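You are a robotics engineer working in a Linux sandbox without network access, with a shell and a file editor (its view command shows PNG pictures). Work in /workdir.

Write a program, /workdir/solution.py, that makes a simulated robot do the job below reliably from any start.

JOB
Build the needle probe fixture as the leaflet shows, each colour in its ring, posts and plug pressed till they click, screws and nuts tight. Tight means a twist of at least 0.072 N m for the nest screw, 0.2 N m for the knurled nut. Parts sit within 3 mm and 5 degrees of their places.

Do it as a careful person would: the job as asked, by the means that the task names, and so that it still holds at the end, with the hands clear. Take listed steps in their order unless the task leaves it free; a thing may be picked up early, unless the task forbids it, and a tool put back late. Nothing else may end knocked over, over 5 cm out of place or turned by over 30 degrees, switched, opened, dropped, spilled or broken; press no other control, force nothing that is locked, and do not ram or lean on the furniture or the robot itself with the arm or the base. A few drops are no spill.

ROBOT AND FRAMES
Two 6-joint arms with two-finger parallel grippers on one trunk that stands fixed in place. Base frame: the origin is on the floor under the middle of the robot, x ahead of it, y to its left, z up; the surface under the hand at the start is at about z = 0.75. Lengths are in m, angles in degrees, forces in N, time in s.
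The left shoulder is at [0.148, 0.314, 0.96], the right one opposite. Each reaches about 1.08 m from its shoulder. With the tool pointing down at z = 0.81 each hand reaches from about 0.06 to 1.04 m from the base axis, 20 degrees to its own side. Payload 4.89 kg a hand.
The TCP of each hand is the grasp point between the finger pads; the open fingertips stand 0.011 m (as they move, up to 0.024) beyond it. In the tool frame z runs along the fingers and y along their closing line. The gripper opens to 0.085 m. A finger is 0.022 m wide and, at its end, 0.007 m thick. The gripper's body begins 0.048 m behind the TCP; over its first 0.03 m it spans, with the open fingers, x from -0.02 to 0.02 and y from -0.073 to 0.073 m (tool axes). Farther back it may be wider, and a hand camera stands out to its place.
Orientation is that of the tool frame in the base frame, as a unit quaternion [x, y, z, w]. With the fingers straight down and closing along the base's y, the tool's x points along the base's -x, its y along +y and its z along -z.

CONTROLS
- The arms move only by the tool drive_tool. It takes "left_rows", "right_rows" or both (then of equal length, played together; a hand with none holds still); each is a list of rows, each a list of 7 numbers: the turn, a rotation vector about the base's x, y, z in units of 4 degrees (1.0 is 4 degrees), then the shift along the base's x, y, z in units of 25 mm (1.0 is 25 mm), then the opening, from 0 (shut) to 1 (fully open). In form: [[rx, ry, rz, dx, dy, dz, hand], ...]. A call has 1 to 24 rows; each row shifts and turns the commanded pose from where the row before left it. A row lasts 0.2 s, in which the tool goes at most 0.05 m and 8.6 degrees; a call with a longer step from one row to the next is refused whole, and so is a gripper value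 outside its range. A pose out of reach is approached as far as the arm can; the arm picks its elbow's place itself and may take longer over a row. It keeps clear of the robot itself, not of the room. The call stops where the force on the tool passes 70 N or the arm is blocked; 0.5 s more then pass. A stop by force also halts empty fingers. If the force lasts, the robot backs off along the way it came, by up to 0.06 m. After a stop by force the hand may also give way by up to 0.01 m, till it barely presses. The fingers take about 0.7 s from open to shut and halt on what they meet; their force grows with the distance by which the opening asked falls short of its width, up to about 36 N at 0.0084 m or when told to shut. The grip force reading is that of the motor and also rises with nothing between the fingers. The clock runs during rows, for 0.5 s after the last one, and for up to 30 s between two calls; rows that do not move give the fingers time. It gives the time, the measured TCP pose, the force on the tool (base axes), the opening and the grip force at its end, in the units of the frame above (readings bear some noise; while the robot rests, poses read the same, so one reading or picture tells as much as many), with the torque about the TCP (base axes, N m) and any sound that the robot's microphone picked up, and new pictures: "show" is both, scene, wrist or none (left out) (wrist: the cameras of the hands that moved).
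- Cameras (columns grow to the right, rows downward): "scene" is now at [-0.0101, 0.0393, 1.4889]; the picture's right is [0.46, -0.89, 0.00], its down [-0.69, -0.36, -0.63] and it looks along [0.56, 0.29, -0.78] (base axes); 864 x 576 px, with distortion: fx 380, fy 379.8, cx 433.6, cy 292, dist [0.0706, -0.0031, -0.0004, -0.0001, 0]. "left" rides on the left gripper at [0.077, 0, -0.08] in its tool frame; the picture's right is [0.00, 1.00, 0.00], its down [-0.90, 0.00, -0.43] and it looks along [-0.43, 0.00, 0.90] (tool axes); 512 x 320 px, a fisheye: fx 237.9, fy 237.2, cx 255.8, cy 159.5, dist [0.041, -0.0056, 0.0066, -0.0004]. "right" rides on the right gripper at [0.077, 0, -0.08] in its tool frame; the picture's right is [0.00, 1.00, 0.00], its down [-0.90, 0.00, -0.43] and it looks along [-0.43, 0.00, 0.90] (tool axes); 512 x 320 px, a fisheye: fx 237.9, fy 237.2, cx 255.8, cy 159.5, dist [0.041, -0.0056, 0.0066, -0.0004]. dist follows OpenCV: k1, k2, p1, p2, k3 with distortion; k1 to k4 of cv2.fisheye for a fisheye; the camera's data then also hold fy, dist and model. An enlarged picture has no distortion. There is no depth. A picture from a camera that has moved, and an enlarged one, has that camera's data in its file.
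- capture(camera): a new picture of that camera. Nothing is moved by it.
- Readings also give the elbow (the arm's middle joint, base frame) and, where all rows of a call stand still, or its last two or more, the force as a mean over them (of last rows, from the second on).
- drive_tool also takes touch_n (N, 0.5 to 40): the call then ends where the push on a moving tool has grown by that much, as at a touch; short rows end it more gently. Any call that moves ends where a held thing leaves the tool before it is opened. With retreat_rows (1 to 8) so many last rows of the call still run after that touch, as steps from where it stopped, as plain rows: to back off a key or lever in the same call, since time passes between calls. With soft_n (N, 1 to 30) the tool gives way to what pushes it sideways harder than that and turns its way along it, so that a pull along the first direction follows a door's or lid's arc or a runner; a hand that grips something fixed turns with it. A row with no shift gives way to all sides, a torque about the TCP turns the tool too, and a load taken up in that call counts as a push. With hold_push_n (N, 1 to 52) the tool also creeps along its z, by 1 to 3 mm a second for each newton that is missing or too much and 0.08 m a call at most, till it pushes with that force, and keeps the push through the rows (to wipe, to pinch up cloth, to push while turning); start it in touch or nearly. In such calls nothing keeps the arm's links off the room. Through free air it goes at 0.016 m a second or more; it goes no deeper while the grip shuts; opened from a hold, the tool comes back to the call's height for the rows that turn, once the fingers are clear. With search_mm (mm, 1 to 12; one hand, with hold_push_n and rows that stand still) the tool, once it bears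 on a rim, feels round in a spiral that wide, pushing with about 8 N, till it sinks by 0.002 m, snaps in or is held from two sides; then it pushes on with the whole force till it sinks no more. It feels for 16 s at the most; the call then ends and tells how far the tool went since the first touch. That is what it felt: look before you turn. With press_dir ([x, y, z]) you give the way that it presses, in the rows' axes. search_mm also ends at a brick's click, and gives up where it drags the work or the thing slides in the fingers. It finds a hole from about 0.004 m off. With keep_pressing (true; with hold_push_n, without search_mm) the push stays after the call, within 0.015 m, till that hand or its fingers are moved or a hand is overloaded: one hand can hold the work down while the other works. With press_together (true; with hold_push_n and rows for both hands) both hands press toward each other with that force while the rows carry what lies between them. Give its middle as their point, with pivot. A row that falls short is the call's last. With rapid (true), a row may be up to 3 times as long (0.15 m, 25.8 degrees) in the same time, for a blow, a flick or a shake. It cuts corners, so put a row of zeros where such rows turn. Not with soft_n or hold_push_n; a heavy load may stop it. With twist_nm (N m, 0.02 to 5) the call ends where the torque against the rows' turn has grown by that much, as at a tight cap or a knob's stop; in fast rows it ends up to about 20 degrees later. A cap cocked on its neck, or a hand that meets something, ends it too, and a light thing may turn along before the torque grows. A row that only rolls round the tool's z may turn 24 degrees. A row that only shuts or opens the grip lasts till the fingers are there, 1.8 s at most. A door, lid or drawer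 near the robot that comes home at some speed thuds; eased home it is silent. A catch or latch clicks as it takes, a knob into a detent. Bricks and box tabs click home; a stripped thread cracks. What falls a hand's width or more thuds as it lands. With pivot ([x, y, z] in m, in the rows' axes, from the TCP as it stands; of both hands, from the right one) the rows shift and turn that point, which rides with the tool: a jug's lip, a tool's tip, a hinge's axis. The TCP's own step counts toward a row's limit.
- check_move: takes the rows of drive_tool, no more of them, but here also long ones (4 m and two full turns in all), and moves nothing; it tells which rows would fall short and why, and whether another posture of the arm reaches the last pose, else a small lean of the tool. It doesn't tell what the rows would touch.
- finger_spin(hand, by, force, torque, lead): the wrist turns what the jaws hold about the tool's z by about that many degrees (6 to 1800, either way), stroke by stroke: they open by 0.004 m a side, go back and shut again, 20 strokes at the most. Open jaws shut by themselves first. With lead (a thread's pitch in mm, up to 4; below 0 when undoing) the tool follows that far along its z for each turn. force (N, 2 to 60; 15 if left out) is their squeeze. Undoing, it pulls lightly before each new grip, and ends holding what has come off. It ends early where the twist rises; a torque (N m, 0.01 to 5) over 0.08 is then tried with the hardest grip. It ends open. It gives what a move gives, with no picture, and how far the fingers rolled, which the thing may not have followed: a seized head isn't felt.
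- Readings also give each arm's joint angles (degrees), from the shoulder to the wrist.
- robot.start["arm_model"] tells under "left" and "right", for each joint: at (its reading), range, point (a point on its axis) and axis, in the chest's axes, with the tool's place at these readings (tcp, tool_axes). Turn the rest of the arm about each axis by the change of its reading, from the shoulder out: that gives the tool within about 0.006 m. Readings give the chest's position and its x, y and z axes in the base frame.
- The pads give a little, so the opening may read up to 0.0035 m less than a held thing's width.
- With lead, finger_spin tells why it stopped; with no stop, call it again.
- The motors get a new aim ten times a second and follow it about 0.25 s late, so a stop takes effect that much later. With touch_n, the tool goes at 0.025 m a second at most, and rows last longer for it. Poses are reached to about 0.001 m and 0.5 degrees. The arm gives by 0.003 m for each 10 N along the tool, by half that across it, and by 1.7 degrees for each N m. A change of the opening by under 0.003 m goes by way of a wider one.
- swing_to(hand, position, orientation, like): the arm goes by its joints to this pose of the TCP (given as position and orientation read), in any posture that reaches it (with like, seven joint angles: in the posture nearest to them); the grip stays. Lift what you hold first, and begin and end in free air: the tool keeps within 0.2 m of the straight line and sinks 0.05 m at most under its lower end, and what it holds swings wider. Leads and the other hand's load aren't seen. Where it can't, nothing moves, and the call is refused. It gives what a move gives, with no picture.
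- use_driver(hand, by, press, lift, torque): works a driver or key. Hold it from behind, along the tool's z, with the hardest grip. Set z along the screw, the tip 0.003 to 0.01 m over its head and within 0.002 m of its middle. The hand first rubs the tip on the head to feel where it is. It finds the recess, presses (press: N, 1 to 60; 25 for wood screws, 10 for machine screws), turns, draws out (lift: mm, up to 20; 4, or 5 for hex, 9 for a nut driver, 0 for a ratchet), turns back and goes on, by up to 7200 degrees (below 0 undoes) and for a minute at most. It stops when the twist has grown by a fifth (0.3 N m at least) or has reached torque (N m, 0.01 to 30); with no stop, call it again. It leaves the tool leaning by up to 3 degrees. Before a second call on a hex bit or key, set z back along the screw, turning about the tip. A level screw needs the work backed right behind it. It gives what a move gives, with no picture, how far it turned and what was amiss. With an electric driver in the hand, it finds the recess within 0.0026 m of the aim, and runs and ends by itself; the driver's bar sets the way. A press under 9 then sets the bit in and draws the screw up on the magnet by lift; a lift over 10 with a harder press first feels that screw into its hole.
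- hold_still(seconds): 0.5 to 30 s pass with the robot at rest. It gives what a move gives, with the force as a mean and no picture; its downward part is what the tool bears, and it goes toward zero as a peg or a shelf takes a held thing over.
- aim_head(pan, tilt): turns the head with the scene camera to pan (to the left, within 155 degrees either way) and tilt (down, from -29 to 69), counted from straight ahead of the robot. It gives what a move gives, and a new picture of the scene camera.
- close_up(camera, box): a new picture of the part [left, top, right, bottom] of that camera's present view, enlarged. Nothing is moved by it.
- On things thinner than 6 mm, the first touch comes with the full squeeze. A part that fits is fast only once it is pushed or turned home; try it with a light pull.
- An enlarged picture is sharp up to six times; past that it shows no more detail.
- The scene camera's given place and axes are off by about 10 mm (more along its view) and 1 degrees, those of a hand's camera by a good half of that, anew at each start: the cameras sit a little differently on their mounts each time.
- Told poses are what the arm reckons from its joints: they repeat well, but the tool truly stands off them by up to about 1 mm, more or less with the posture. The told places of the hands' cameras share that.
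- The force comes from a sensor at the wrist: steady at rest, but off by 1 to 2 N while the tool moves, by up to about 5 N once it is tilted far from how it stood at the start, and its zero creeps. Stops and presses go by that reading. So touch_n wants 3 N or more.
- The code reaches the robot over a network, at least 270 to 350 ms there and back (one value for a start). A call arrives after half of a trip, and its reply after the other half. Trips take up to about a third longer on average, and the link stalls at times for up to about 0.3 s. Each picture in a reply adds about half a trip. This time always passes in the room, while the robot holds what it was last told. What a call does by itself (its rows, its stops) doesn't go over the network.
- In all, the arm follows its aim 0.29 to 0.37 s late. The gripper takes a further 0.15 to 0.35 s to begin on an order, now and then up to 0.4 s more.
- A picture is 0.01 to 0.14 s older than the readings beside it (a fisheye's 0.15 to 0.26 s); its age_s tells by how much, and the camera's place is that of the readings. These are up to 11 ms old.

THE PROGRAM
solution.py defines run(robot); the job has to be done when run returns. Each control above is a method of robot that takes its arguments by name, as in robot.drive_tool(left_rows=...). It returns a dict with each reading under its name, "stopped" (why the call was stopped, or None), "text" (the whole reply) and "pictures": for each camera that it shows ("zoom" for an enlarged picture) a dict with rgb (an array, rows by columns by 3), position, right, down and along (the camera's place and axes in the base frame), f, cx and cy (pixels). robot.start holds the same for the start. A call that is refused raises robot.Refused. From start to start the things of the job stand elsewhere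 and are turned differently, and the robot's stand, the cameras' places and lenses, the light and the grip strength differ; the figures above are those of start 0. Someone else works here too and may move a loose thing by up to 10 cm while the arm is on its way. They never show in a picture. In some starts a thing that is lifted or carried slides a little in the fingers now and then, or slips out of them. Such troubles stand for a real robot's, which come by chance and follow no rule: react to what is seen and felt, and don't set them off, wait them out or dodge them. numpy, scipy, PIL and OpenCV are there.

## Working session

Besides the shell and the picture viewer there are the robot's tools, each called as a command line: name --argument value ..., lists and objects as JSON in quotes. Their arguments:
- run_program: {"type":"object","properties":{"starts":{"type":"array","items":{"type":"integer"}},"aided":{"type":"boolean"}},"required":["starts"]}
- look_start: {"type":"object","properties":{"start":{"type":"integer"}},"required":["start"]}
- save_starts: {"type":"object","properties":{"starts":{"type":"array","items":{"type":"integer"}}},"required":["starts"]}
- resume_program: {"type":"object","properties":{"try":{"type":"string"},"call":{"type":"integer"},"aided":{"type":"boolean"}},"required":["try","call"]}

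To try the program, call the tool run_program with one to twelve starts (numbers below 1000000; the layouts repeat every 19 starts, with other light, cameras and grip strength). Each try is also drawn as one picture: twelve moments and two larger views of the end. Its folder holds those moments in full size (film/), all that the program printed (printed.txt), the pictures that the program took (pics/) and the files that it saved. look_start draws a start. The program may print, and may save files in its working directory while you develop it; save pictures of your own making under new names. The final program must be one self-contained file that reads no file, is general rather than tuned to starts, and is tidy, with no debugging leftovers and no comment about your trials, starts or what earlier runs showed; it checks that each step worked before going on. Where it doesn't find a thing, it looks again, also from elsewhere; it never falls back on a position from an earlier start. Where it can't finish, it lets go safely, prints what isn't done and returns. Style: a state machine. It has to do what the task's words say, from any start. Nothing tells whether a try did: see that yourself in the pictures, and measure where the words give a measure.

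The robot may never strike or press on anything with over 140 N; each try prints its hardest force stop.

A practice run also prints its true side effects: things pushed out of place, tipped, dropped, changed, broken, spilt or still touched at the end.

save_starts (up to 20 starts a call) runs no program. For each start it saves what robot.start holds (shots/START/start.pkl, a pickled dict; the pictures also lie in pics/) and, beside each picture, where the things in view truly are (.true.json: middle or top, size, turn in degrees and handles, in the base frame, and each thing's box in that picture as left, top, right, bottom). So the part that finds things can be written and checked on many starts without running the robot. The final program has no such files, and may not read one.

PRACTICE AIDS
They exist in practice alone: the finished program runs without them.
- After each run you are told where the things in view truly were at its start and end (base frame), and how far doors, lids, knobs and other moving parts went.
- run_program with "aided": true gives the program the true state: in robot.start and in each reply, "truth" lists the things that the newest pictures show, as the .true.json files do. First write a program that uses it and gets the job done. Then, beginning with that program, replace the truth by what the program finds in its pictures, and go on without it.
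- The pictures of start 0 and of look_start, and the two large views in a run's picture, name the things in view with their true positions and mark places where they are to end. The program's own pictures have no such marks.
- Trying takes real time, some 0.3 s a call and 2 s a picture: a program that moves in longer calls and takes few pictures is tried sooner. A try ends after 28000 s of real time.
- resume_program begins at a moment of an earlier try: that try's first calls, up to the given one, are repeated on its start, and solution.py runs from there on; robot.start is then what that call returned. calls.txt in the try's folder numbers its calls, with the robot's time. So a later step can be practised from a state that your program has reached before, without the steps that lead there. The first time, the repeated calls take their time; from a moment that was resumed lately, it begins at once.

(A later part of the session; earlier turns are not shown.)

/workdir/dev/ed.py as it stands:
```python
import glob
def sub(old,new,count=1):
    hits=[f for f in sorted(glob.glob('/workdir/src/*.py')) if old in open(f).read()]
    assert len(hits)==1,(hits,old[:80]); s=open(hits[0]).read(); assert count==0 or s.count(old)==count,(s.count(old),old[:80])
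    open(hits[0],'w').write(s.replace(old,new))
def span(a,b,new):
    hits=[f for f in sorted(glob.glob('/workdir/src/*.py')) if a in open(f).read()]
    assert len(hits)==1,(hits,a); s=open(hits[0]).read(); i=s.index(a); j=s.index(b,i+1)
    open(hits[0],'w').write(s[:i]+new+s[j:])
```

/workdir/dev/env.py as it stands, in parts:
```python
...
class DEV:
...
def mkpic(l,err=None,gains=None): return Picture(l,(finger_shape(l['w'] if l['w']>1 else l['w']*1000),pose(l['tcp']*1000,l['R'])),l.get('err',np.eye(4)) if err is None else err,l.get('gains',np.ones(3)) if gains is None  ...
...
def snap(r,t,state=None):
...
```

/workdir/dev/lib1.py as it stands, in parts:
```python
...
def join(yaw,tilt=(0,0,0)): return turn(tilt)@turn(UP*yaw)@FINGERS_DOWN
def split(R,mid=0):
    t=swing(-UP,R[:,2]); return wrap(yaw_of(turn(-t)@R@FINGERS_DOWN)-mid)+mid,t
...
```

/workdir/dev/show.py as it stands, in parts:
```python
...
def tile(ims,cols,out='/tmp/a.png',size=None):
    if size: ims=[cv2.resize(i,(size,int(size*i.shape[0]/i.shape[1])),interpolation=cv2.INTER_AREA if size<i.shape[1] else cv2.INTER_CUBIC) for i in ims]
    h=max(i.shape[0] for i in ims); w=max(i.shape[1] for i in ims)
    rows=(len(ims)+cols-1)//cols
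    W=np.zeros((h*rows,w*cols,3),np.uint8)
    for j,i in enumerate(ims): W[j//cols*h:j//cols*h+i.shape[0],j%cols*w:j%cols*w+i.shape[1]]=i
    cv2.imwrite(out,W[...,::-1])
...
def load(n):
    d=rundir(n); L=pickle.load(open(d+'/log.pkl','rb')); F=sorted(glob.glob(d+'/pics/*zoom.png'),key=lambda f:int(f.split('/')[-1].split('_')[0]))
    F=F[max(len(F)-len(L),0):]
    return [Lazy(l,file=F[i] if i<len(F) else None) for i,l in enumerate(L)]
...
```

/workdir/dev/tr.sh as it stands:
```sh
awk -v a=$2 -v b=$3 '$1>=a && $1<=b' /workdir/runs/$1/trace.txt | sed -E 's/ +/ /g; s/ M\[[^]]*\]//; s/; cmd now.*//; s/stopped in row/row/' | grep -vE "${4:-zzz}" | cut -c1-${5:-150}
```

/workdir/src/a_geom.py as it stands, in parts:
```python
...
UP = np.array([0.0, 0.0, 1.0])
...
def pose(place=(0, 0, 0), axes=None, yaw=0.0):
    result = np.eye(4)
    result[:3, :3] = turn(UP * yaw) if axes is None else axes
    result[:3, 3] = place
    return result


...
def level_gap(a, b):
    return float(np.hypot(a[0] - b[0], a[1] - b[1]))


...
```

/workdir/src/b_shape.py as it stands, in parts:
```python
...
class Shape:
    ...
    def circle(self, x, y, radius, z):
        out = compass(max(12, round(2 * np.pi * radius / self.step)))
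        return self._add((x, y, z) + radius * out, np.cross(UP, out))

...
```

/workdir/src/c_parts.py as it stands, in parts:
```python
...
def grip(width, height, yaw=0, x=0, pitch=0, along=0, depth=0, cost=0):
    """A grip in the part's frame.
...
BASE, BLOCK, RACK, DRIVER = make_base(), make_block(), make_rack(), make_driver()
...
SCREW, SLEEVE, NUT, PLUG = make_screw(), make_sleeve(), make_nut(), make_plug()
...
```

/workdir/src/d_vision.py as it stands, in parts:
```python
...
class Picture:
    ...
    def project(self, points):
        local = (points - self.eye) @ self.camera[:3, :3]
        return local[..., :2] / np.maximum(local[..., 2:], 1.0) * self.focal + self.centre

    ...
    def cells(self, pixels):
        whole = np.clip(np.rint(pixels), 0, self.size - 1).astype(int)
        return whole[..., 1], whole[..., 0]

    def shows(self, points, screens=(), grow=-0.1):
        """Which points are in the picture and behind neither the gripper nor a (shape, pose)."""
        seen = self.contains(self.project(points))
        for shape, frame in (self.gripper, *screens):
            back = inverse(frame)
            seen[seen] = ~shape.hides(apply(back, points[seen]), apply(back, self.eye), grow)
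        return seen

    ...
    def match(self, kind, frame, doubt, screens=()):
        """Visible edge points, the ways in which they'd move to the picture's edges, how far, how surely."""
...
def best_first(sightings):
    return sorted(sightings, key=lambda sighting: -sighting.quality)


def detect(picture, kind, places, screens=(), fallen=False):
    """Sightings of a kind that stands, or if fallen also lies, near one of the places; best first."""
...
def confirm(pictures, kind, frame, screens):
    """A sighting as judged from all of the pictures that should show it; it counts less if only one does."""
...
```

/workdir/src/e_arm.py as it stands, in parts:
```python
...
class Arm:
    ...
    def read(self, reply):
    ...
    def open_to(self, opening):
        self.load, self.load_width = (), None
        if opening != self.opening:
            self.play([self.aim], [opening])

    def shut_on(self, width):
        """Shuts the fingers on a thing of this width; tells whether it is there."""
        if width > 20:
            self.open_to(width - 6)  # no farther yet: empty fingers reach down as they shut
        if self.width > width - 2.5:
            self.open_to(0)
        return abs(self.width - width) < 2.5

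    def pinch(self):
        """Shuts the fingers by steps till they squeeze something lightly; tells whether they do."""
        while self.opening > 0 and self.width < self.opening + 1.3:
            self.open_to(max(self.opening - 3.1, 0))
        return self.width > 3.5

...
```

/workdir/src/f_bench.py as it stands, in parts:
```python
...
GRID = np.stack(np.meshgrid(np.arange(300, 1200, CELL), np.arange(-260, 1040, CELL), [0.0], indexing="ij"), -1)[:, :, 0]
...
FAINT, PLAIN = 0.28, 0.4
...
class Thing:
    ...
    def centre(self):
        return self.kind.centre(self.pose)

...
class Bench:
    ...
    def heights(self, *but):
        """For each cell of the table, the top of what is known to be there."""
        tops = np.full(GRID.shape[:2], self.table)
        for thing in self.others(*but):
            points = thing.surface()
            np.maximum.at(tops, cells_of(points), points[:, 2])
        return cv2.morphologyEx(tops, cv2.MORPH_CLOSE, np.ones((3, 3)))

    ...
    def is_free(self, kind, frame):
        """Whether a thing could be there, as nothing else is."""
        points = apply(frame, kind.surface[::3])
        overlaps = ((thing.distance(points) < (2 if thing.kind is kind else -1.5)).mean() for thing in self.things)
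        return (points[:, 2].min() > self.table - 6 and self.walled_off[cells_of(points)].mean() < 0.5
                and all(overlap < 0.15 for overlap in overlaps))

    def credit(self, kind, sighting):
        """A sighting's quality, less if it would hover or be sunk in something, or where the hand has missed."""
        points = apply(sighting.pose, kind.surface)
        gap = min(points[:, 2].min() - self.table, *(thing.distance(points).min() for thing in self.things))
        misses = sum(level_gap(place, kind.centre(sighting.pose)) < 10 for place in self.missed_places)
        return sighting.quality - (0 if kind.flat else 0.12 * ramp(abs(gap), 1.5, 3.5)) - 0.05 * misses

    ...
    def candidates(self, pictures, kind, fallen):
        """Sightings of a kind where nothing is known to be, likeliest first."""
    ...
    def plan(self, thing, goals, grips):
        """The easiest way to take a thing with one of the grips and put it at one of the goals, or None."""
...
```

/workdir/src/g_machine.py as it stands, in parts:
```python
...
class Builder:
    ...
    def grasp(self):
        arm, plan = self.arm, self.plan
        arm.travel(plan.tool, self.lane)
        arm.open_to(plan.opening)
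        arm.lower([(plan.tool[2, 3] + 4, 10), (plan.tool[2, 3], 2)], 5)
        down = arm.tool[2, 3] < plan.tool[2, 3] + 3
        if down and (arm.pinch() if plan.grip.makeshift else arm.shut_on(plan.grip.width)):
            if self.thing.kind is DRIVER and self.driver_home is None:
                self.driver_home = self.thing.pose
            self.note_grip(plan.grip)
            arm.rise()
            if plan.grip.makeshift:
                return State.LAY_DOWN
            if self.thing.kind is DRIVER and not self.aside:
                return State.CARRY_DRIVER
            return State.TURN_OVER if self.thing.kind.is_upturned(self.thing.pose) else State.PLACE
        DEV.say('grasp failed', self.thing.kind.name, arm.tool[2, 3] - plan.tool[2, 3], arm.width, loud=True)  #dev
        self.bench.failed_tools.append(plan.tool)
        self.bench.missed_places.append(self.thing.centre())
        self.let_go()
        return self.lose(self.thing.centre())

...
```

View /tmp/a.png

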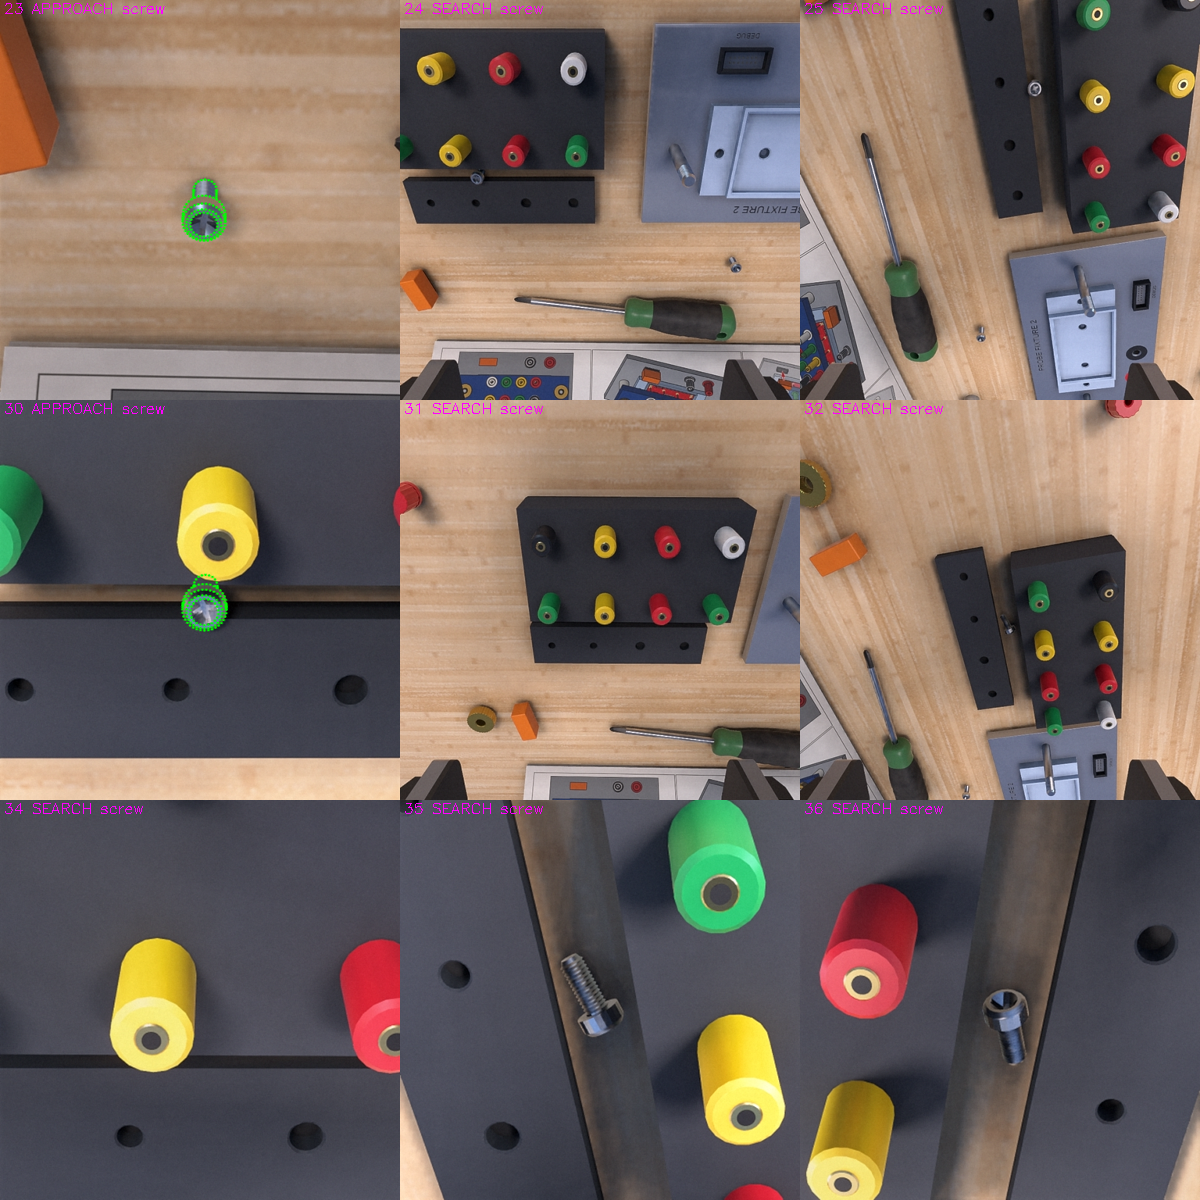

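```bash
cd /workdir/dev; cat > e1.py <<'E'
from ed import *
span('    def shut_on(self, width):','    def pinch(self):','''    def shut_on(self, width, tolerance):
        """Shuts the fingers on a thing of this width; tells whether it is there."""
        if width > 20:
            self.open_to(width - tolerance - 3.5)  # no farther yet: empty fingers reach down as they shut
        if self.width > width - tolerance:
            self.open_to(0)
        return abs(self.width - width) < tolerance

''')
sub('''        if down and (arm.pinch() if plan.grip.makeshift else arm.shut_on(plan.grip.width)):''',
'''        tolerance = 4.4 if self.thing.kind is DRIVER else 2.5  # its handle isn't quite round
        if down and (arm.pinch() if plan.grip.makeshift else arm.shut_on(plan.grip.width, tolerance)):''')
E
python3 e1.py; cat ../src/d_vision.py
```

```text
# ---------------------------------------------------------------- vision

Sighting = namedtuple("Sighting", "quality pose")
STANDING = (5, 5, 0, 0, 0, 8)
FREE = (10, 10, 10, 15, 15, 15)
FALLEN = (5, 5, 1.5, 8, 8, 10)
IN_PLACE = (0.4, 0.4, 3, 1, 1, 1)
# A way in which a part may have moved between the pads: the freedom of its fit, the angles and
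# the shifts (level, up) that the fit starts from, by how much it has to be the better one, and
# whether the part stands on its foot.
Slip = namedtuple("Slip", "freedom angles shifts margin stands", defaults=(0, False))
PART_SLIPS = [Slip((1, 0.5, 0.15, 0.5, 1, 0.5), [0], [(0, 0)]),
              Slip((0.15, 0.5, 5, 0.5, 1, 0.5), [0], [(0, -2), (0, -5), (0, -8), (0, -11)], 0.03),
              Slip((4, 0.5, 5, 1, 12, 1), [0, -12, 12, -24, 24], [(0, 0), (0, -4), (0, -8), (-4, -2), (4, -2)], 0.09)]
DRIVER_SLIPS = [Slip((4, 0.5, 4, 1, 5, 1), range(-36, 37, 3), [(0, 0), (0, -6), (-5, -2), (5, -2)])]
STANDING_SLIPS = [Slip((4, 0.5, 0, 1, 5, 0), range(-12, 13, 2), [(x, 0) for x in (0, -2, 2, -5, 5)], stands=True)]
EDGE_BINS = 8
CELL = 4.0
WOOD = np.array([1.135, 1.0, 0.845])


def ramp(value, zero, one):
    return np.clip((value - zero) / (one - zero), 0, 1)


def colour_maps(rgb):
    """How well each pixel fits each named colour, from 0 to 1."""
    smooth = cv2.GaussianBlur(rgb.astype(np.float32) / 255, (0, 0), 0.8)
    hue, strength, value = cv2.split(cv2.cvtColor(smooth, cv2.COLOR_RGB2HSV))

    def tint(middle, spread, weak, strong):
        near = ramp(np.abs(wrap(hue - middle)), spread + 6, spread)
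        return near * ramp(strength, weak, strong) * ramp(value, 0.12, 0.22)

    warmth = (smooth[..., 0] - smooth[..., 2]) / (value + 0.05)
    steel = ramp(warmth, 0.22, 0.08) * ramp(strength * value, 0.42, 0.32)
    return {"red": tint(357, 14, 0.3, 0.5), "orange": tint(26, 9, 0.48, 0.62),
            "brass": np.maximum(tint(47, 12, 0.38, 0.52), tint(66, 20, 0.14, 0.24)),
            "yellow": tint(53, 9, 0.42, 0.58),
            "green": tint(135, 30, 0.25, 0.4), "blue": tint(220, 15, 0.35, 0.55),
            "black": ramp(value, 0.5, 0.36) * ramp(strength * value, 0.2, 0.12),
            "steel": steel, "pale": steel * ramp(value, 0.3, 0.42),
            "white": np.maximum(steel, ramp(strength, 0.3, 0.18)) * ramp(value, 0.33, 0.46),
            "wood": tint(42, 20, 0.0, 0.2) * ramp(strength, 0.66, 0.56) * ramp(value, 0.3, 0.4)
                    + ramp(smooth[..., :2].min(2), 0.96, 0.99) * ramp(strength, 0.03, 0.06)}


def white_balance(pictures):
    """Gains for red, green and blue that take out the colour cast; most of what is seen is the table's wood."""
    pixels = np.vstack([picture.rgb[::8, ::8].reshape(-1, 3) for picture in pictures]) + 1.0
    gains = WOOD / np.median(pixels / pixels[:, 1:2], axis=0)
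    return np.clip(gains / gains.min(), 1, 1.25)


def edge_strength(across, along):
    """From 0 to 1, given the squared colour slopes across and along a supposed edge."""
    return across / (across + 40.0) * (across / (across + along + 1e-6)) ** 3


class Picture:
    """An enlarged picture from the hand's camera."""

    def __init__(self, data, gripper, mount_error, gains):
        self.rgb = np.asarray(data["rgb"], np.uint8)
        self.size = np.array(self.rgb.shape[1::-1])
        self.focal, self.centre = data["f"], np.array([data["cx"], data["cy"]])
        self.told = told_camera(data)
        self.gripper = gripper
        self.correct(mount_error)
        self.balance(gains)

    def balance(self, gains):
        self.colours = colour_maps(np.minimum(self.rgb * gains, 255))

    def correct(self, mount_error):
        self.camera = self.told @ mount_error
        self.eye = self.camera[:3, 3]

    def project(self, points):
        local = (points - self.eye) @ self.camera[:3, :3]
        return local[..., :2] / np.maximum(local[..., 2:], 1.0) * self.focal + self.centre

    def scale(self, point):
        """Pixels to the mm."""
        return self.focal / max((point - self.eye) @ self.camera[:3, 2], 50.0)

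    def contains(self, pixels):
        return ((pixels > 2) & (pixels < self.size - 3)).all(-1)

    def cells(self, pixels):
        whole = np.clip(np.rint(pixels), 0, self.size - 1).astype(int)
        return whole[..., 1], whole[..., 0]

    def shows(self, points, screens=(), grow=-0.1):
        """Which points are in the picture and behind neither the gripper nor a (shape, pose)."""
        seen = self.contains(self.project(points))
        for shape, frame in (self.gripper, *screens):
            back = inverse(frame)
            seen[seen] = ~shape.hides(apply(back, points[seen]), apply(back, self.eye), grow)
        return seen

    def colour_at(self, name, points, outside=0.0):
        pixels = self.project(points)
        return np.where(self.contains(pixels), self.colours[name][self.cells(pixels)], outside)

    def slope(self, blur):
        return self.slope_at(round(2 * np.log2(max(blur / 0.7, 1))))

    @lru_cache(maxsize=12)
    def slope_at(self, level):
        blur = 0.7 * 2 ** (level / 2)
        smooth = cv2.GaussianBlur(self.rgb.astype(np.float32), (0, 0), blur)
        gain = np.hypot(blur, 1.0) / np.hypot(0.7, 1.0) / 8
        return [cv2.Sobel(smooth, -1, dx, 1 - dx, scale=gain) for dx in (1, 0)]

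    @lru_cache(maxsize=2)
    def edge_map(self, slack):
        """Edge strength by direction, spread over so many pixels."""
        dx, dy = self.slope(slack / 3)
        xx, xy, yy = (dx * dx).sum(2), (dx * dy).sum(2), (dy * dy).sum(2)
        disc = cv2.getStructuringElement(cv2.MORPH_ELLIPSE, (2 * slack - 1,) * 2)
        maps = []
        for c, s, _ in compass(2 * EDGE_BINS)[:EDGE_BINS].tolist():
            across = np.maximum(c * c * xx + 2 * c * s * xy + s * s * yy, 0)
            spread = cv2.dilate(edge_strength(across / 3, (xx + yy - across) / 3), disc)
            maps.append(cv2.GaussianBlur(spread, (0, 0), slack / 2))
        return np.array(maps)

    def specks(self, screens):
        """How much each pixel stands out from what is round it, away from the edges of the known things."""
        scale = self.focal * -self.camera[2, 2] / (self.eye[2] - TABLE)
        plain = cv2.medianBlur(self.rgb, int(17 * scale) | 1)
        odd = ramp(np.abs(np.sqrt(self.rgb / 255) - np.sqrt(plain / 255)).max(2), 0.045, 0.16)
        for screen in screens:
            pixels = self.outline(*screen)[1]
            for pixel in np.rint(pixels[self.contains(pixels)]).astype(int).tolist():
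                cv2.circle(odd, pixel, round(2.5 * scale), 0, -1)
        return cv2.GaussianBlur(odd, (0, 0), 3 * scale) - cv2.GaussianBlur(odd, (0, 0), 9 * scale)

    def outline(self, shape, frame):
        """The shape's edges as points in the base frame, their pixels and their normals there."""
        points, tangents = shape.outline(apply(inverse(frame), self.eye))
        world = apply(frame, points)
        pixels = self.project(world)
        along = unit(self.project(apply(frame, points + 0.1 * tangents)) - pixels)
        return world, pixels, along[:, ::-1] * (-1, 1)

    def find_edges(self, pixels, normals, doubt):
        """For each pixel, how far along its normal the picture has an edge, and how surely."""
        pitch = max(0.5, doubt / 4)
        offsets = np.arange(-12, 13) * pitch
        grid = (pixels[:, None] + normals[:, None] * offsets[:, None]).astype(np.float32)
        dx, dy = (cv2.remap(part, grid, None, cv2.INTER_LINEAR) for part in self.slope(doubt / 3))
        nx, ny = normals[:, 0, None, None], normals[:, 1, None, None]
        across, along = ((dx * nx + dy * ny) ** 2).sum(2), ((dy * nx - dx * ny) ** 2).sum(2)
        size = np.sqrt(across)
        before, here, after = size[:, :-2], size[:, 1:-1], size[:, 2:]
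        peak = (here >= before) & (here > after)
        bend = np.minimum(before - 2 * here + after, -1e-6)
        offsets = offsets[1:-1] + peak * pitch * (before - after) / (2 * bend)
        sure = peak * edge_strength(across, along)[:, 1:-1] * np.exp(-0.5 * (offsets / doubt) ** 2)
        share = sure ** 2 * here
        return (share * offsets).sum(1) / (share.sum(1) + 1e-9), sure.max(1)

    def match(self, kind, frame, doubt, screens=()):
        """Visible edge points, the ways in which they'd move to the picture's edges, how far, how surely."""
        world, pixels, normals = self.outline(kind.shape, frame)
        seen = self.shows(world, screens)
        if not seen.any():
            return np.zeros((0, 3)), np.zeros((0, 3)), np.zeros(0), np.zeros(0)
        world, pixels, normals = world[seen], pixels[seen], normals[seen]
        offsets, sure = self.find_edges(pixels, normals, max(1.0, doubt * self.scale(kind.centre(frame))))
        inward = -(normals * (pixels - self.centre)).sum(1) / self.focal
        ways = np.c_[normals, inward] @ self.camera[:3, :3].T
        return world, ways, offsets * ((world - self.eye) @ self.camera[:3, 2]) / self.focal, sure


def told_camera(data):
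    axes = Rotation.from_matrix(np.c_[data["right"], data["down"], data["along"]]).as_matrix()
    return pose(1000 * np.asarray(data["position"]), axes)


def fit(pictures, kind, guess, freedom, doubt, screens=(), axes=np.eye(3)):
    """Draws a pose onto the pictures' edges.

    'freedom' is how far the guess may be off along and about the axes; 'doubt' is how far
    from the outline the edges are sought at first.
    """
    centre = kind.centre(guess)
    spread = np.kron(np.eye(2), axes) * np.array(freedom, float)
    change, frame = np.zeros(6), guess
    for reach in np.geomspace(doubt, 0.15, 12):
        normal, pull = np.eye(6), -change
        for picture in pictures:
            world, ways, gaps, sure = picture.match(kind, frame, reach, screens)
            rows = np.c_[ways, np.radians(np.cross(world - kind.centre(frame), ways))] @ spread
            weights = sure * (3000.0 if kind.flat else 500.0) / max(len(sure), 30)
            normal = normal + rows.T @ (rows * weights[:, None])
            pull = pull + rows.T @ (gaps * weights)
        change = change + np.linalg.solve(normal, pull)
        move = spread @ change
        frame = shifted(turned(guess, move[3:], centre), move[:3])
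    return frame


def edge_quality(picture, kind, frame, screens=(), share=0.7):
    """From 0 to 1: how well the picture has the kind's edges at this pose; 'share' of them should be in view."""
    sure = picture.match(kind, frame, 0.3, screens)[3]
    return float(sure.sum() / max(len(sure), share * len(picture.outline(kind.shape, frame)[0]), 1))


def colour_share(picture, kind, frame, screens):
    """From 0 to 1: how well the picture has the kind's colours at this pose."""
    spots = apply(frame, kind.shape.spots)
    seen = picture.shows(spots, screens)
    fits = np.array([picture.colour_at(name, spot) for name, spot in zip(kind.colours(frame), spots)])
    return float(fits[seen].sum() / max(seen.sum(), 1))


def quality(picture, kind, frame, screens=()):
    """From 0 to 1: how well the picture shows the kind at this pose, and not the other way round."""
    share = colour_share(picture, kind, frame, screens)
    if kind in (BOARD, BRIDGE) and colour_share(picture, kind, frame @ pose(yaw=180), screens) > share + 0.1:
        return 0.0
    return edge_quality(picture, kind, frame, screens) * float(ramp(share, 0.15, 0.7))


def coloured_places(picture, kind, attitude, places):
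    """The places at which the kind's colours fit in that attitude, and how well."""
    spots = apply(attitude, kind.shape.spots)
    missed = np.zeros(len(places))
    for name, spot in zip(kind.colours(attitude), spots):
        missed = missed + 1 - picture.colour_at(name, places + spot, outside=0.5)
        keep = missed < 0.5 * len(spots)
        places, missed = places[keep], missed[keep]
    return places, 1 - missed / len(spots)


def likely_places(picture, kind, attitude, places):
    """A finer grid round those places at which the kind's main colour is about, and the scale there."""
    anchors = places + apply(attitude, kind.anchor)
    pixels = picture.project(anchors)
    inside = picture.contains(pixels)
    if not inside.any():
        return places[inside], 1.0
    scale = picture.scale(anchors[inside].mean(0))
    window = np.ones((1 + 2 * round((CELL / 2 + min(kind.radius / 6, 12)) * scale),) * 2, np.uint8)
    about = cv2.dilate(picture.colours[kind.shape.colours[0]], window)[picture.cells(pixels)] > 0.5
    parts = round(CELL / kind.grid)
    finer = [(x, y, 0) for x, y in product(((np.arange(parts) + 0.5) / parts - 0.5) * CELL, repeat=2)]
    return (places[inside & about, None] + finer).reshape(-1, 3), scale


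def edge_scores(picture, edges, outline, places, count):
    """The mean edge strength at so many of an outline's points, if it is moved by each of the places."""
    world, _, normals = (part[np.linspace(0, len(part) - 1, count).astype(int)] for part in outline)
    bins = np.rint(np.arctan2(normals[:, 1], normals[:, 0]) / np.pi * EDGE_BINS).astype(int) % EDGE_BINS
    pixels = picture.project(places[:, None] + world)
    return np.where(picture.contains(pixels), edges[(bins, *picture.cells(pixels))], 0.2).mean(1)


def guesses(picture, kind, attitudes, places):
    """Rough sightings from trying each of some equally high attitudes at each place."""
    places, scale = likely_places(picture, kind, attitudes[0], places)
    found = []
    for attitude in attitudes if len(places) else ():
        fitting, colour = coloured_places(picture, kind, attitude, places)
        edges = picture.edge_map(max(1, round(kind.grid * scale * 0.7)))
        tiles = np.floor(fitting[:, :2] / max(25, kind.radius)) @ (1, 1000)
        for tile in np.unique(tiles):
            here = np.flatnonzero(tiles == tile)
            middle = fitting[here].mean(0)
            outline = picture.outline(kind.shape, shifted(attitude, middle))
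            for count in (14, 70):
                scores = edge_scores(picture, edges, outline, fitting[here] - middle, count) * (0.5 + colour[here])
                here = here[np.argsort(-scores)[:20]]
            found.append(Sighting(scores.max(), shifted(attitude, fitting[here[0]])))
    return found


def best_first(sightings):
    return sorted(sightings, key=lambda sighting: -sighting.quality)


def detect(picture, kind, places, screens=(), fallen=False):
    """Sightings of a kind that stands, or if fallen also lies, near one of the places; best first."""
    found = []
    for axes in kind.rests * fallen or [np.eye(3)]:
        tried = []
        for guess in best_first(guesses(picture, kind, kind.attitudes(axes), places)):
            spots = apply(guess.pose, kind.shape.spots)
            known = any(np.abs(spots - other).max() < 3 * kind.grid + kind.radius / 10 for other in tried)
            if known or picture.shows(spots, screens).mean() < 0.3:
                continue
            tried.append(spots)
            freedom = FREE if kind.flat else STANDING if tilt_of(guess.pose) < 1 else FALLEN
            found.append(sight(picture, kind, guess.pose, freedom, kind.grid, screens))
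            if len(tried) == 4:
                break
    return best_first(found)


def sight(picture, kind, guess, freedom, doubt, screens):
    frame = fit([picture], kind, guess, freedom, doubt, screens)
    return Sighting(quality(picture, kind, frame, screens), frame)


def borrowed(picture, kind, frame, screens):
    """The share of an outline that runs along the edges of the other things."""
    world, pixels, normals = picture.outline(kind.shape, frame)
    scale, shared = picture.scale(kind.centre(frame)), np.zeros(len(world), bool)
    for screen in screens:
        _, other_pixels, other_normals = picture.outline(*screen)
        gaps = (other_pixels - pixels[:, None]) / scale
        shared |= ((np.linalg.norm(gaps, axis=2) < 2.5) & (np.abs((gaps * normals[:, None]).sum(2)) < 0.7)
                   & (np.abs(normals @ other_normals.T) > 0.95)).any(1)
    return float((shared & picture.shows(world, screens)).mean())


def confirm(pictures, kind, frame, screens):
    """A sighting as judged from all of the pictures that should show it; it counts less if only one does."""
    spots = apply(frame, kind.shape.spots)
    witnesses = [picture for picture in pictures if picture.shows(spots, screens).mean() > 0.6]

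    def judged(guess):
        marks = [quality(picture, kind, guess, screens) - borrowed(picture, kind, guess, screens) / 2
                 for picture in witnesses]
        return Sighting(sum(marks) / max(len(marks), 1.4), guess)

    if len(witnesses) < 2:
        return judged(frame)
    level, free = (judged(fit(witnesses, kind, frame, freedom, 2, screens)) for freedom in (STANDING, FREE))
    return level if tilt_of(level.pose) < 1 and level.quality > free.quality - 0.05 else free


def recognise(picture, kind, frame, screens):
    """The best sighting of a thing that should be about where it was."""
    freedom = FREE if kind.flat else STANDING
    return best_first(sight(picture, kind, shifted(frame, offset), freedom, 1.2 * kind.grid, screens)
                      for offset in (np.zeros(3), *(2.5 * compass(6))))[0]


def find_in_hand(picture, kind, expected, tool, slips):
    """The best sighting of a held part, which may have slipped between the pads."""
    across, pads = tool[:3, 1], apply(tool, PADS)
    axes = np.c_[unit(np.cross(across, UP)), across, UP]

    def judged(frame):
        risen = apply(frame @ inverse(expected), pads)[2] - pads[2]
        return Sighting(edge_quality(picture, kind, frame) - 0.04 * max(risen - 1, 0), frame)

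    def grounded(frame, slip):
        return frame @ pose(UP * (expected[2, 3] - frame[2, 3]) / frame[2, 2]) if slip.stands else frame

    def best(slip):
        starts = (grounded(shifted(turned(expected, across * angle, pads), axes @ (x, 0, z)), slip)
                  for angle, (x, z) in product(slip.angles, slip.shifts))
        frames = (grounded(fit([picture], kind, start, slip.freedom, 1.6, axes=axes), slip) for start in starts)
        return best_first(map(judged, frames))[0]

    found = [best(slip) for slip in slips]
    DEV.say('    held', *[x for s in found for x in (s.quality, off(inverse(tool) @ s.pose, inverse(tool) @ expected)[[0, 1, 2, 4]])])  #dev
    return found[np.argmax([sighting.quality - slip.margin for sighting, slip in zip(found, slips)])]


def grid_around(point, radius, height):
    offsets = np.arange(-radius, radius + 1, CELL)
    return np.array([(point[0] + x, point[1] + y, height) for x, y in product(offsets, offsets)])


def calibrate(pictures, frames, plate_height):
    """The camera's mounting error and the base's pose, from the base as fitted in each picture."""
    marks = BASE.shape.points[::5]
    targets = [picture.project(apply(frame, marks)) for picture, frame in zip(pictures, frames)]

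    def unpack(values):
        return (pose(values[:3], turn(values[3:6])),
                pose((values[6], values[7], plate_height - PLATE), yaw=values[8]))

    def misses(values):
        mount_error, base = unpack(values)
        for picture in pictures:
            picture.correct(mount_error)
        return np.concatenate([(picture.project(apply(base, marks)) - target).ravel()
                               for picture, target in zip(pictures, targets)] + [values[3:6]])

    start = np.r_[np.zeros(6), frames[0][:2, 3], yaw_of(frames[0])]
    result = least_squares(misses, start, loss="soft_l1")
    return (*unpack(result.x), float(np.abs(misses(result.x)).mean()))
```

```bash
cd /workdir/dev; bash tr.sh 037_start321 615 1060 'drive_tool|close_up|tcp' 130 | grep -E "lead|SEARCH [0-9]|CHECK [0-9]|found" | head -40; cat > q.py <<'E'
from env import *
L=load('37_321')
print(' '.join(f"{i}:{l['tag'][:3]}@{l.get('t'):.0f}" for i,l in enumerate(L) if 610<l['t']<800 or 1100<l['t']<1180))
E
python3 q.py
```

```text
621 CHECK 2 screw
642 SEARCH 2 screw
659 lead [680. 412. 766.5]
679 lead [680. 308. 772.7]
722 lead [624. 352. 782.8]
765 lead [932. 356. 753.5]
809 lead [936. 168. 753.5]
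820 lead [936. 196. 753.5]
824 lead [780. 244. 753.5]
841 lead [712. 76. 791.5]
909 lead [612. 680. 757.9]
939 lead [ 692. -236. 753.5]
963 lead [632. 788. 753.5]
987 lead [932. 528. 753.5]
1029 lead [744. 336. 774.]
1058 found screw 13 [742.6 337.8 781.3] 0.00
53:CHE@623 54:CHE@623 55:CHE@628 56:CHE@628 57:CHE@634 58:CHE@634 59:CHE@642 60:SEA@647 61:SEA@651 62:SEA@659 63:SEA@667 64:SEA@672 65:SEA@679 66:SEA@710 67:SEA@715 68:SEA@722 69:SEA@753 70:SEA@758 71:SEA@765 72:SEA@791 73:SEA@797 112:CHE@1112 113:CHE@1112 114:CHE@1118 115:CHE@1118 116:CHE@1123 117:CHE@1123 118:CHE@1132 119:SEA@1137 120:SEA@1141 121:SEA@1149 122:SEA@1157 123:SEA@1162 124:SEA@1169
```

```bash
cd /workdir/dev; cat > q.py <<'E'
from env import *
L=load('37_321'); ims=[]
for t,idx,P in((642,(60,61,62),(742.6,337.8,781)),(1132,(119,120,121),(736,313,781))):
    b=snap('37_321',t,'SEARCH')
    for i in idx:
        p=mkpic(L[i]); im=p.rgb.copy(); u=p.project(np.array(P,float)); cv2.circle(im,tuple(u.round().astype(int).tolist()),22,(255,0,255),1); ims.append(im)
tile(ims,3)
E
python3 q.py
```

```text
(no output)
```

View /tmp/a.png

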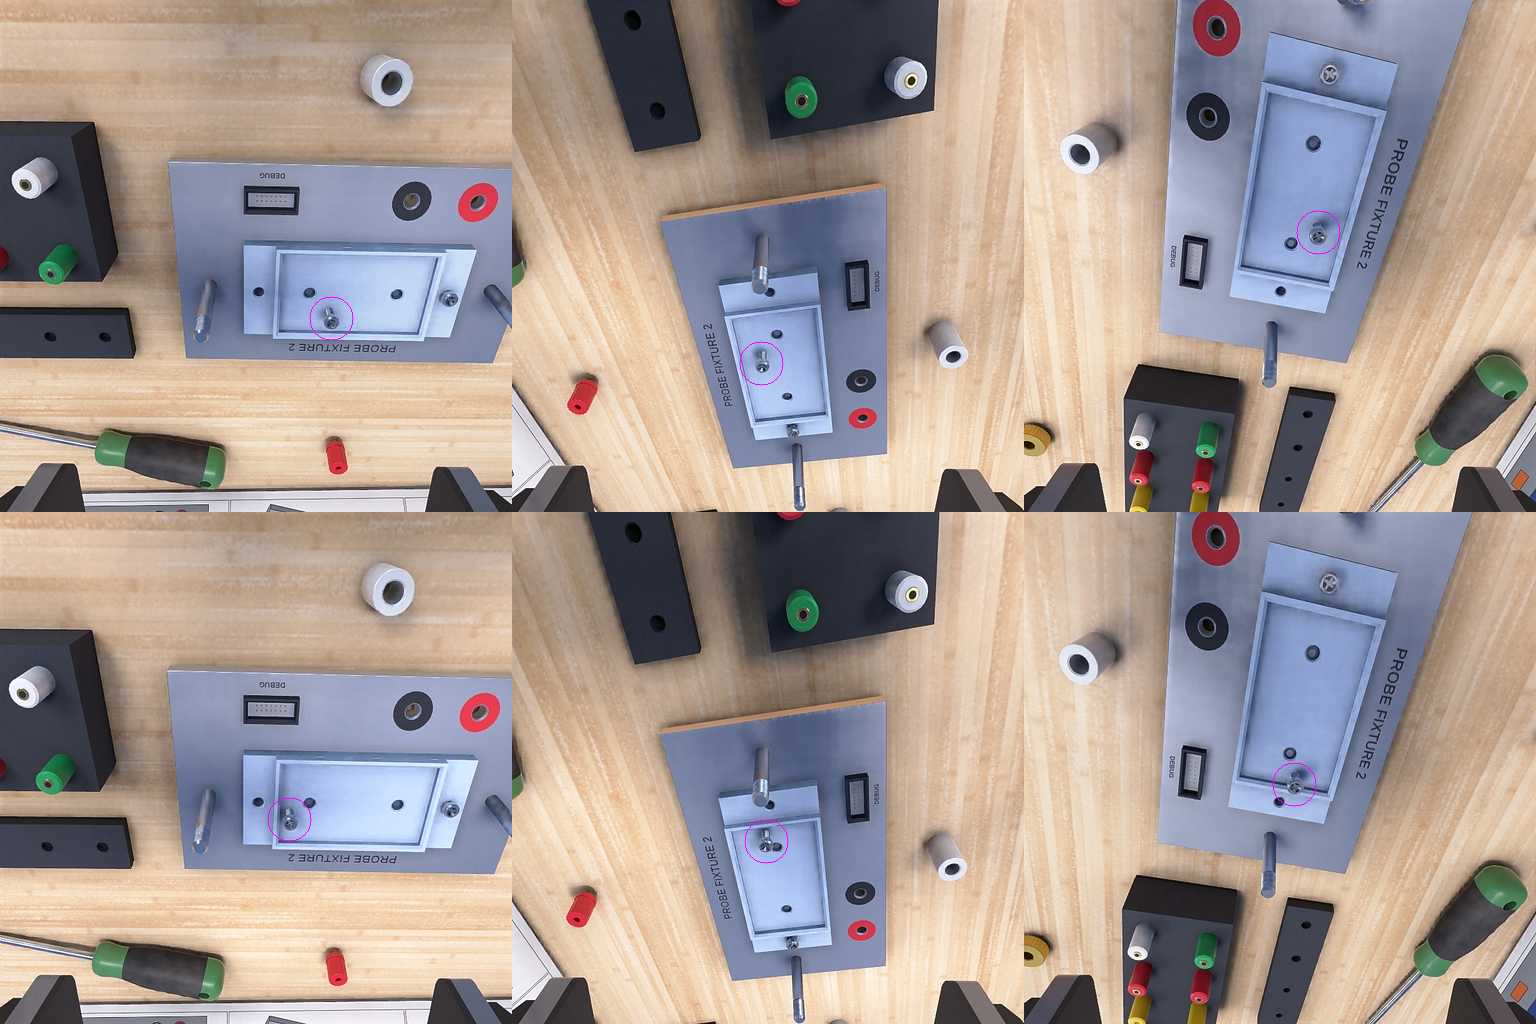

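```bash
cd /workdir/dev; cat > q.py <<'E'
from env import *
import re
from multiprocessing import Pool
DEV.quiet=True
cases=[]
for r in sorted(glob.glob('/workdir/runs/*/trace.txt')):
    n=r.split('/')[-2]
    if int(n[:3])<32: continue
    key=str(int(n[:3]))+'_'+n.split('start')[1]
    t0=None
    for l in open(r):
        if re.match(r'\d+ SEARCH \d screw',l): t0=float(l.split()[0])
        m=re.match(r'\d+ found screw (\d+) \[([^]]*)\] (\S+)',l)
        if m and t0: cases.append((key,t0,int(m[1]),np.array(m[2].split(),float),float(m[3])))
def specks(self, pictures, lifts):
    screens=self.screens(); maps=[p.specks(screens) for p in pictures]; out=[]
    for lift in lifts:
        places, total, count = GRID + (self.heights()[..., None] + lift) * UP, 0, 0.5
        for picture,mp in zip(pictures,maps):
            seen = picture.shows(places, screens) & picture.shows(places, grow=5) & ~self.walled_off
            total, count = total + seen * mp[picture.cells(picture.project(places))], count + seen
        marks, ring = total / np.maximum(count, 2), np.pad(np.zeros((9, 9), np.uint8), 1, constant_values=1)
        marks -= np.maximum(cv2.dilate(marks, ring), 0) / 2
        out.append((places.reshape(-1,3),marks.ravel()))
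    places=np.vstack([o[0] for o in out]); marks=np.concatenate([o[1] for o in out])
    return places[np.argsort(-marks)[:min(400, (marks > 0.05).sum())]]
def rank(places,P):
    leads=[]
    for p in places:
        if all(level_gap(p,o)>20 for o in leads): leads.append(p)
    return next((i for i,p in enumerate(leads) if level_gap(p,P)<18),None),len(leads)
def f(c):
    key,t0,n,P,tilt=c
    b=snap(key,t0,'SEARCH'); L=load(key); ps=[mkpic(l) for l in L if l['tag'].startswith('SEARCH') and l['t']>t0][:3]
    t=time.process_time(); a=rank(specks(b.bench,ps,[4]),P); t1=time.process_time()
    a2=rank(specks(b.bench,ps,[4,13]),P); t2=time.process_time()
    C=b.bench.candidates(ps,SCREW,True); t3=time.process_time()
    return f"{key} {t0} took {n} tilt {tilt:.0f} z {P[2]:.0f} specks {a} two {a2} cand {rank([SCREW.centre(s.pose) for s in C],P)} {[round(float(b.bench.credit(SCREW,s)),2) for s in C[:1]]} {t1-t:.1f}s {t3-t2:.1f}s"
for s in Pool(4).imap(f,cases): print(s,flush=True)
E
time OMP_NUM_THREADS=1 python3 q.py
```

```text
32_308 223.0 took 3 tilt 78 z 768 specks (2, 31) two (2, 36) cand (1, 12) [0.16] 0.6s 68.3s
32_308 370.0 took 1 tilt 79 z 755 specks (0, 19) two (0, 27) cand (0, 10) [0.28] 0.6s 65.3s
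32_308 516.0 took 1 tilt 78 z 755 specks (0, 10) two (0, 16) cand (0, 10) [0.33] 0.6s 26.7s
32_308 614.0 took 2 tilt 77 z 755 specks (1, 6) two (1, 8) cand (0, 6) [0.48] 0.6s 21.2s
32_308 716.0 took 1 tilt 79 z 755 specks (0, 7) two (0, 11) cand (0, 4) [0.47] 0.6s 24.7s
32_312 289.0 took 1 tilt 78 z 754 specks (0, 27) two (0, 33) cand (2, 5) [0.34] 0.6s 14.7s
32_312 374.0 took 1 tilt 82 z 754 specks (0, 20) two (0, 31) cand (None, 9) [0.25] 0.5s 52.0s
32_312 485.0 took 1 tilt 79 z 754 specks (0, 19) two (0, 25) cand (0, 8) [0.36] 0.7s 37.2s
32_312 594.0 took 1 tilt 78 z 754 specks (0, 8) two (0, 17) cand (1, 12) [0.31] 0.5s 19.4s
36_309 257.0 took 2 tilt 69 z 766 specks (1, 34) two (1, 42) cand (None, 11) [0.24] 0.7s 71.4s
36_314 350.0 took 1 tilt 78 z 754 specks (0, 36) two (0, 41) cand (0, 9) [0.2] 0.6s 86.6s
36_319 204.0 took 1 tilt 78 z 755 specks (0, 14) two (0, 20) cand (0, 6) [0.41] 0.7s 34.7s
36_322 202.0 took 1 tilt 80 z 754 specks (0, 13) two (0, 20) cand (1, 8) [0.28] 0.6s 47.4s
37_310 488.0 took 3 tilt 76 z 754 specks (2, 36) two (2, 39) cand (None, 12) [0.2] 0.7s 68.8s
37_310 668.0 took 3 tilt 180 z 754 specks (2, 38) two (2, 38) cand (0, 13) [0.21] 0.5s 65.6s
37_310 842.0 took 1 tilt 78 z 754 specks (0, 14) two (0, 17) cand (0, 10) [0.47] 0.7s 46.8s
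Still running in the background as job /tmp/bash_jobs.1000/cd8e5ffd92f1 (pid 11874).
```

```bash
cat /tmp/bash_jobs.1000/cd8e5ffd92f1/stdout | tail -n +17; cat /tmp/bash_jobs.1000/cd8e5ffd92f1/stderr; ps aux | grep q.py | head; nproc; free -g
```

```text
37_310 982.0 took 7 tilt 0 z 782 specks (7, 34) two (8, 44) cand (2, 10) [0.32] 0.7s 78.1s
agent    11974  0.0  0.0   4320  2700 ?        S    03:42   0:00 grep q.py
2
               total        used        free      shared  buff/cache   available
Mem:               3           2           1           0           0           0
Swap:              0           0           0
```

```bash
pkill -f q.py; cd /workdir/dev; python3 - <<'E'
s=open('q.py').read()
i=s.index('def f(c):')
s=s[:i]+'''def f(c):
    key,t0,n,P,tilt=c
    b=snap(key,t0,'SEARCH'); L=load(key); ps=[mkpic(l) for l in [l for l in L if l['tag'].startswith('SEARCH') and l['t']>t0][:3]]
    a=rank(specks(b.bench,ps,[4]),P); t2=time.process_time()
    self=b.bench; places, screens = self.places(SCREW, True), self.screens()
    found=[confirm(ps,SCREW,s.pose,screens) for p in ps for s in detect(p,SCREW,places,screens) if s.quality>FAINT]
    C=best_first(s for s in found if self.is_free(SCREW,s.pose)); t3=time.process_time()
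    return f"{key} {t0} took {n} tilt {tilt:.0f} z {P[2]:.0f} specks {a} cand {[(round(float(b.bench.credit(SCREW,s)),2),round(level_gap(s.pose[:,3],P))) for s in C[:4]]} {t3-t2:.1f}s"
for c in cases: print(f(c),flush=True)
'''
open('q.py','w').write(s)
E
time OMP_NUM_THREADS=1 timeout 500 python3 q.py
```

```text
32_308 223.0 took 3 tilt 78 z 768 specks (2, 31) cand [(0.14, 48), (0.11, 52), (0.1, 71), (0.09, 82)] 8.9s
32_308 370.0 took 1 tilt 79 z 755 specks (0, 19) cand [(0.19, 116), (0.01, 152), (0.12, 179), (0.1, 117)] 12.0s
32_308 516.0 took 1 tilt 78 z 755 specks (0, 10) cand [(0.12, 6), (0.13, 191), (0.06, 3), (0.08, 200)] 4.9s
32_308 614.0 took 2 tilt 77 z 755 specks (1, 6) cand [(0.25, 9), (0.21, 242), (0.13, 5), (-0.04, 85)] 4.2s
32_308 716.0 took 1 tilt 79 z 755 specks (0, 7) cand [(0.1, 7), (0.09, 7), (-0.0, 103), (-0.1, 97)] 4.9s
32_312 289.0 took 1 tilt 78 z 754 specks (0, 27) cand [(0.21, 304), (0.17, 4), (0.16, 1), (0.06, 125)] 3.1s
32_312 374.0 took 1 tilt 82 z 754 specks (0, 20) cand [(0.1, 103), (0.1, 111), (0.09, 132), (0.08, 128)] 11.0s
32_312 485.0 took 1 tilt 79 z 754 specks (0, 19) cand [(0.14, 147), (0.09, 120), (0.1, 149), (0.09, 146)] 9.1s
32_312 594.0 took 1 tilt 78 z 754 specks (0, 8) cand [(0.25, 199), (0.2, 190), (0.21, 185), (0.16, 201)] 3.9s
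36_309 257.0 took 2 tilt 69 z 766 specks (1, 34) cand [(0.2, 213), (0.19, 200), (0.13, 198), (0.09, 207)] 9.8s
36_314 350.0 took 1 tilt 78 z 754 specks (0, 36) cand [(0.2, 46), (0.12, 99), (0.08, 106), (-0.0, 190)] 10.6s
36_319 204.0 took 1 tilt 78 z 755 specks (0, 14) cand [(0.09, 241), (0.15, 3), (0.15, 3), (-0.07, 180)] 5.2s
36_322 202.0 took 1 tilt 80 z 754 specks (0, 13) cand [(0.17, 151), (0.16, 151), (0.16, 186), (0.12, 166)] 8.0s
37_310 488.0 took 3 tilt 76 z 754 specks (2, 36) cand [(0.15, 196), (0.13, 209), (0.1, 117), (0.09, 171)] 9.5s
37_310 668.0 took 3 tilt 180 z 754 specks (2, 38) cand [(0.17, 146), (0.13, 161), (0.11, 104), (0.08, 135)] 10.8s
37_310 842.0 took 1 tilt 78 z 754 specks (0, 14) cand [(0.26, 5), (0.24, 252), (0.21, 3), (0.09, 120)] 8.8s
37_310 982.0 took 7 tilt 0 z 782 specks (7, 34) cand [(0.48, 0), (0.48, 0), (0.31, 144), (0.18, 111)] 8.9s
37_313 261.0 took 1 tilt 1 z 762 specks (0, 33) cand [(0.56, 1), (0.55, 1), (0.55, 1), (0.18, 1)] 8.8s
37_313 392.0 took 1 tilt 78 z 755 specks (0, 22) cand [(0.17, 169), (0.16, 155), (0.07, 26), (0.07, 52)] 6.3s
37_313 430.0 took 1 tilt 78 z 754 specks (0, 23) cand [(0.16, 155), (0.07, 58), (0.06, 52), (0.02, 94)] 7.7s
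37_313 486.0 took 1 tilt 78 z 754 specks (0, 28) cand [(0.17, 2), (0.18, 169), (0.09, 57), (-0.03, 20)] 6.7s
37_313 705.0 took 2 tilt 1 z 783 specks (1, 32) cand [(0.49, 0), (0.49, 0), (0.49, 0), (0.2, 78)] 10.9s
37_317 310.0 took 2 tilt 0 z 762 specks (1, 31) cand [(0.48, 0), (0.48, 0), (0.18, 195), (0.11, 192)] 8.0s
37_317 436.0 took 1 tilt 0 z 783 specks (0, 28) cand [(0.47, 1), (0.47, 1), (0.19, 68), (0.0, 196)] 7.8s
37_317 573.0 took 2 tilt 80 z 775 specks (1, 33) cand [(0.2, 121), (0.2, 5), (0.19, 81), (0.16, 91)] 9.1s
37_317 736.0 took 1 tilt 78 z 755 specks (0, 15) cand [(0.25, 9), (0.12, 133), (0.09, 112), (0.09, 133)] 8.1s
37_321 277.0 took 1 tilt 78 z 754 specks (0, 29) cand [(0.08, 253), (0.14, 240), (0.13, 186), (0.08, 59)] 7.3s
37_321 396.0 took 1 tilt 79 z 754 specks (0, 10) cand [(0.21, 3), (0.13, 155), (0.08, 4), (0.11, 7)] 5.3s
37_321 470.0 took 1 tilt 79 z 754 specks (0, 12) cand [(0.22, 4), (0.16, 152), (0.11, 7), (0.09, 149)] 4.3s
37_321 642.0 took 13 tilt 0 z 781 specks (4, 29) cand [(0.54, 0), (0.54, 0), (0.54, 0), (0.11, 44)] 10.6s
37_321 1132.0 took 9 tilt 0 z 781 specks (4, 30) cand [(0.51, 0), (0.51, 0), (0.09, 67), (0.08, 20)] 11.6s
real	4m32.154s
user	4m31.364s
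sys	0m0.488s
```

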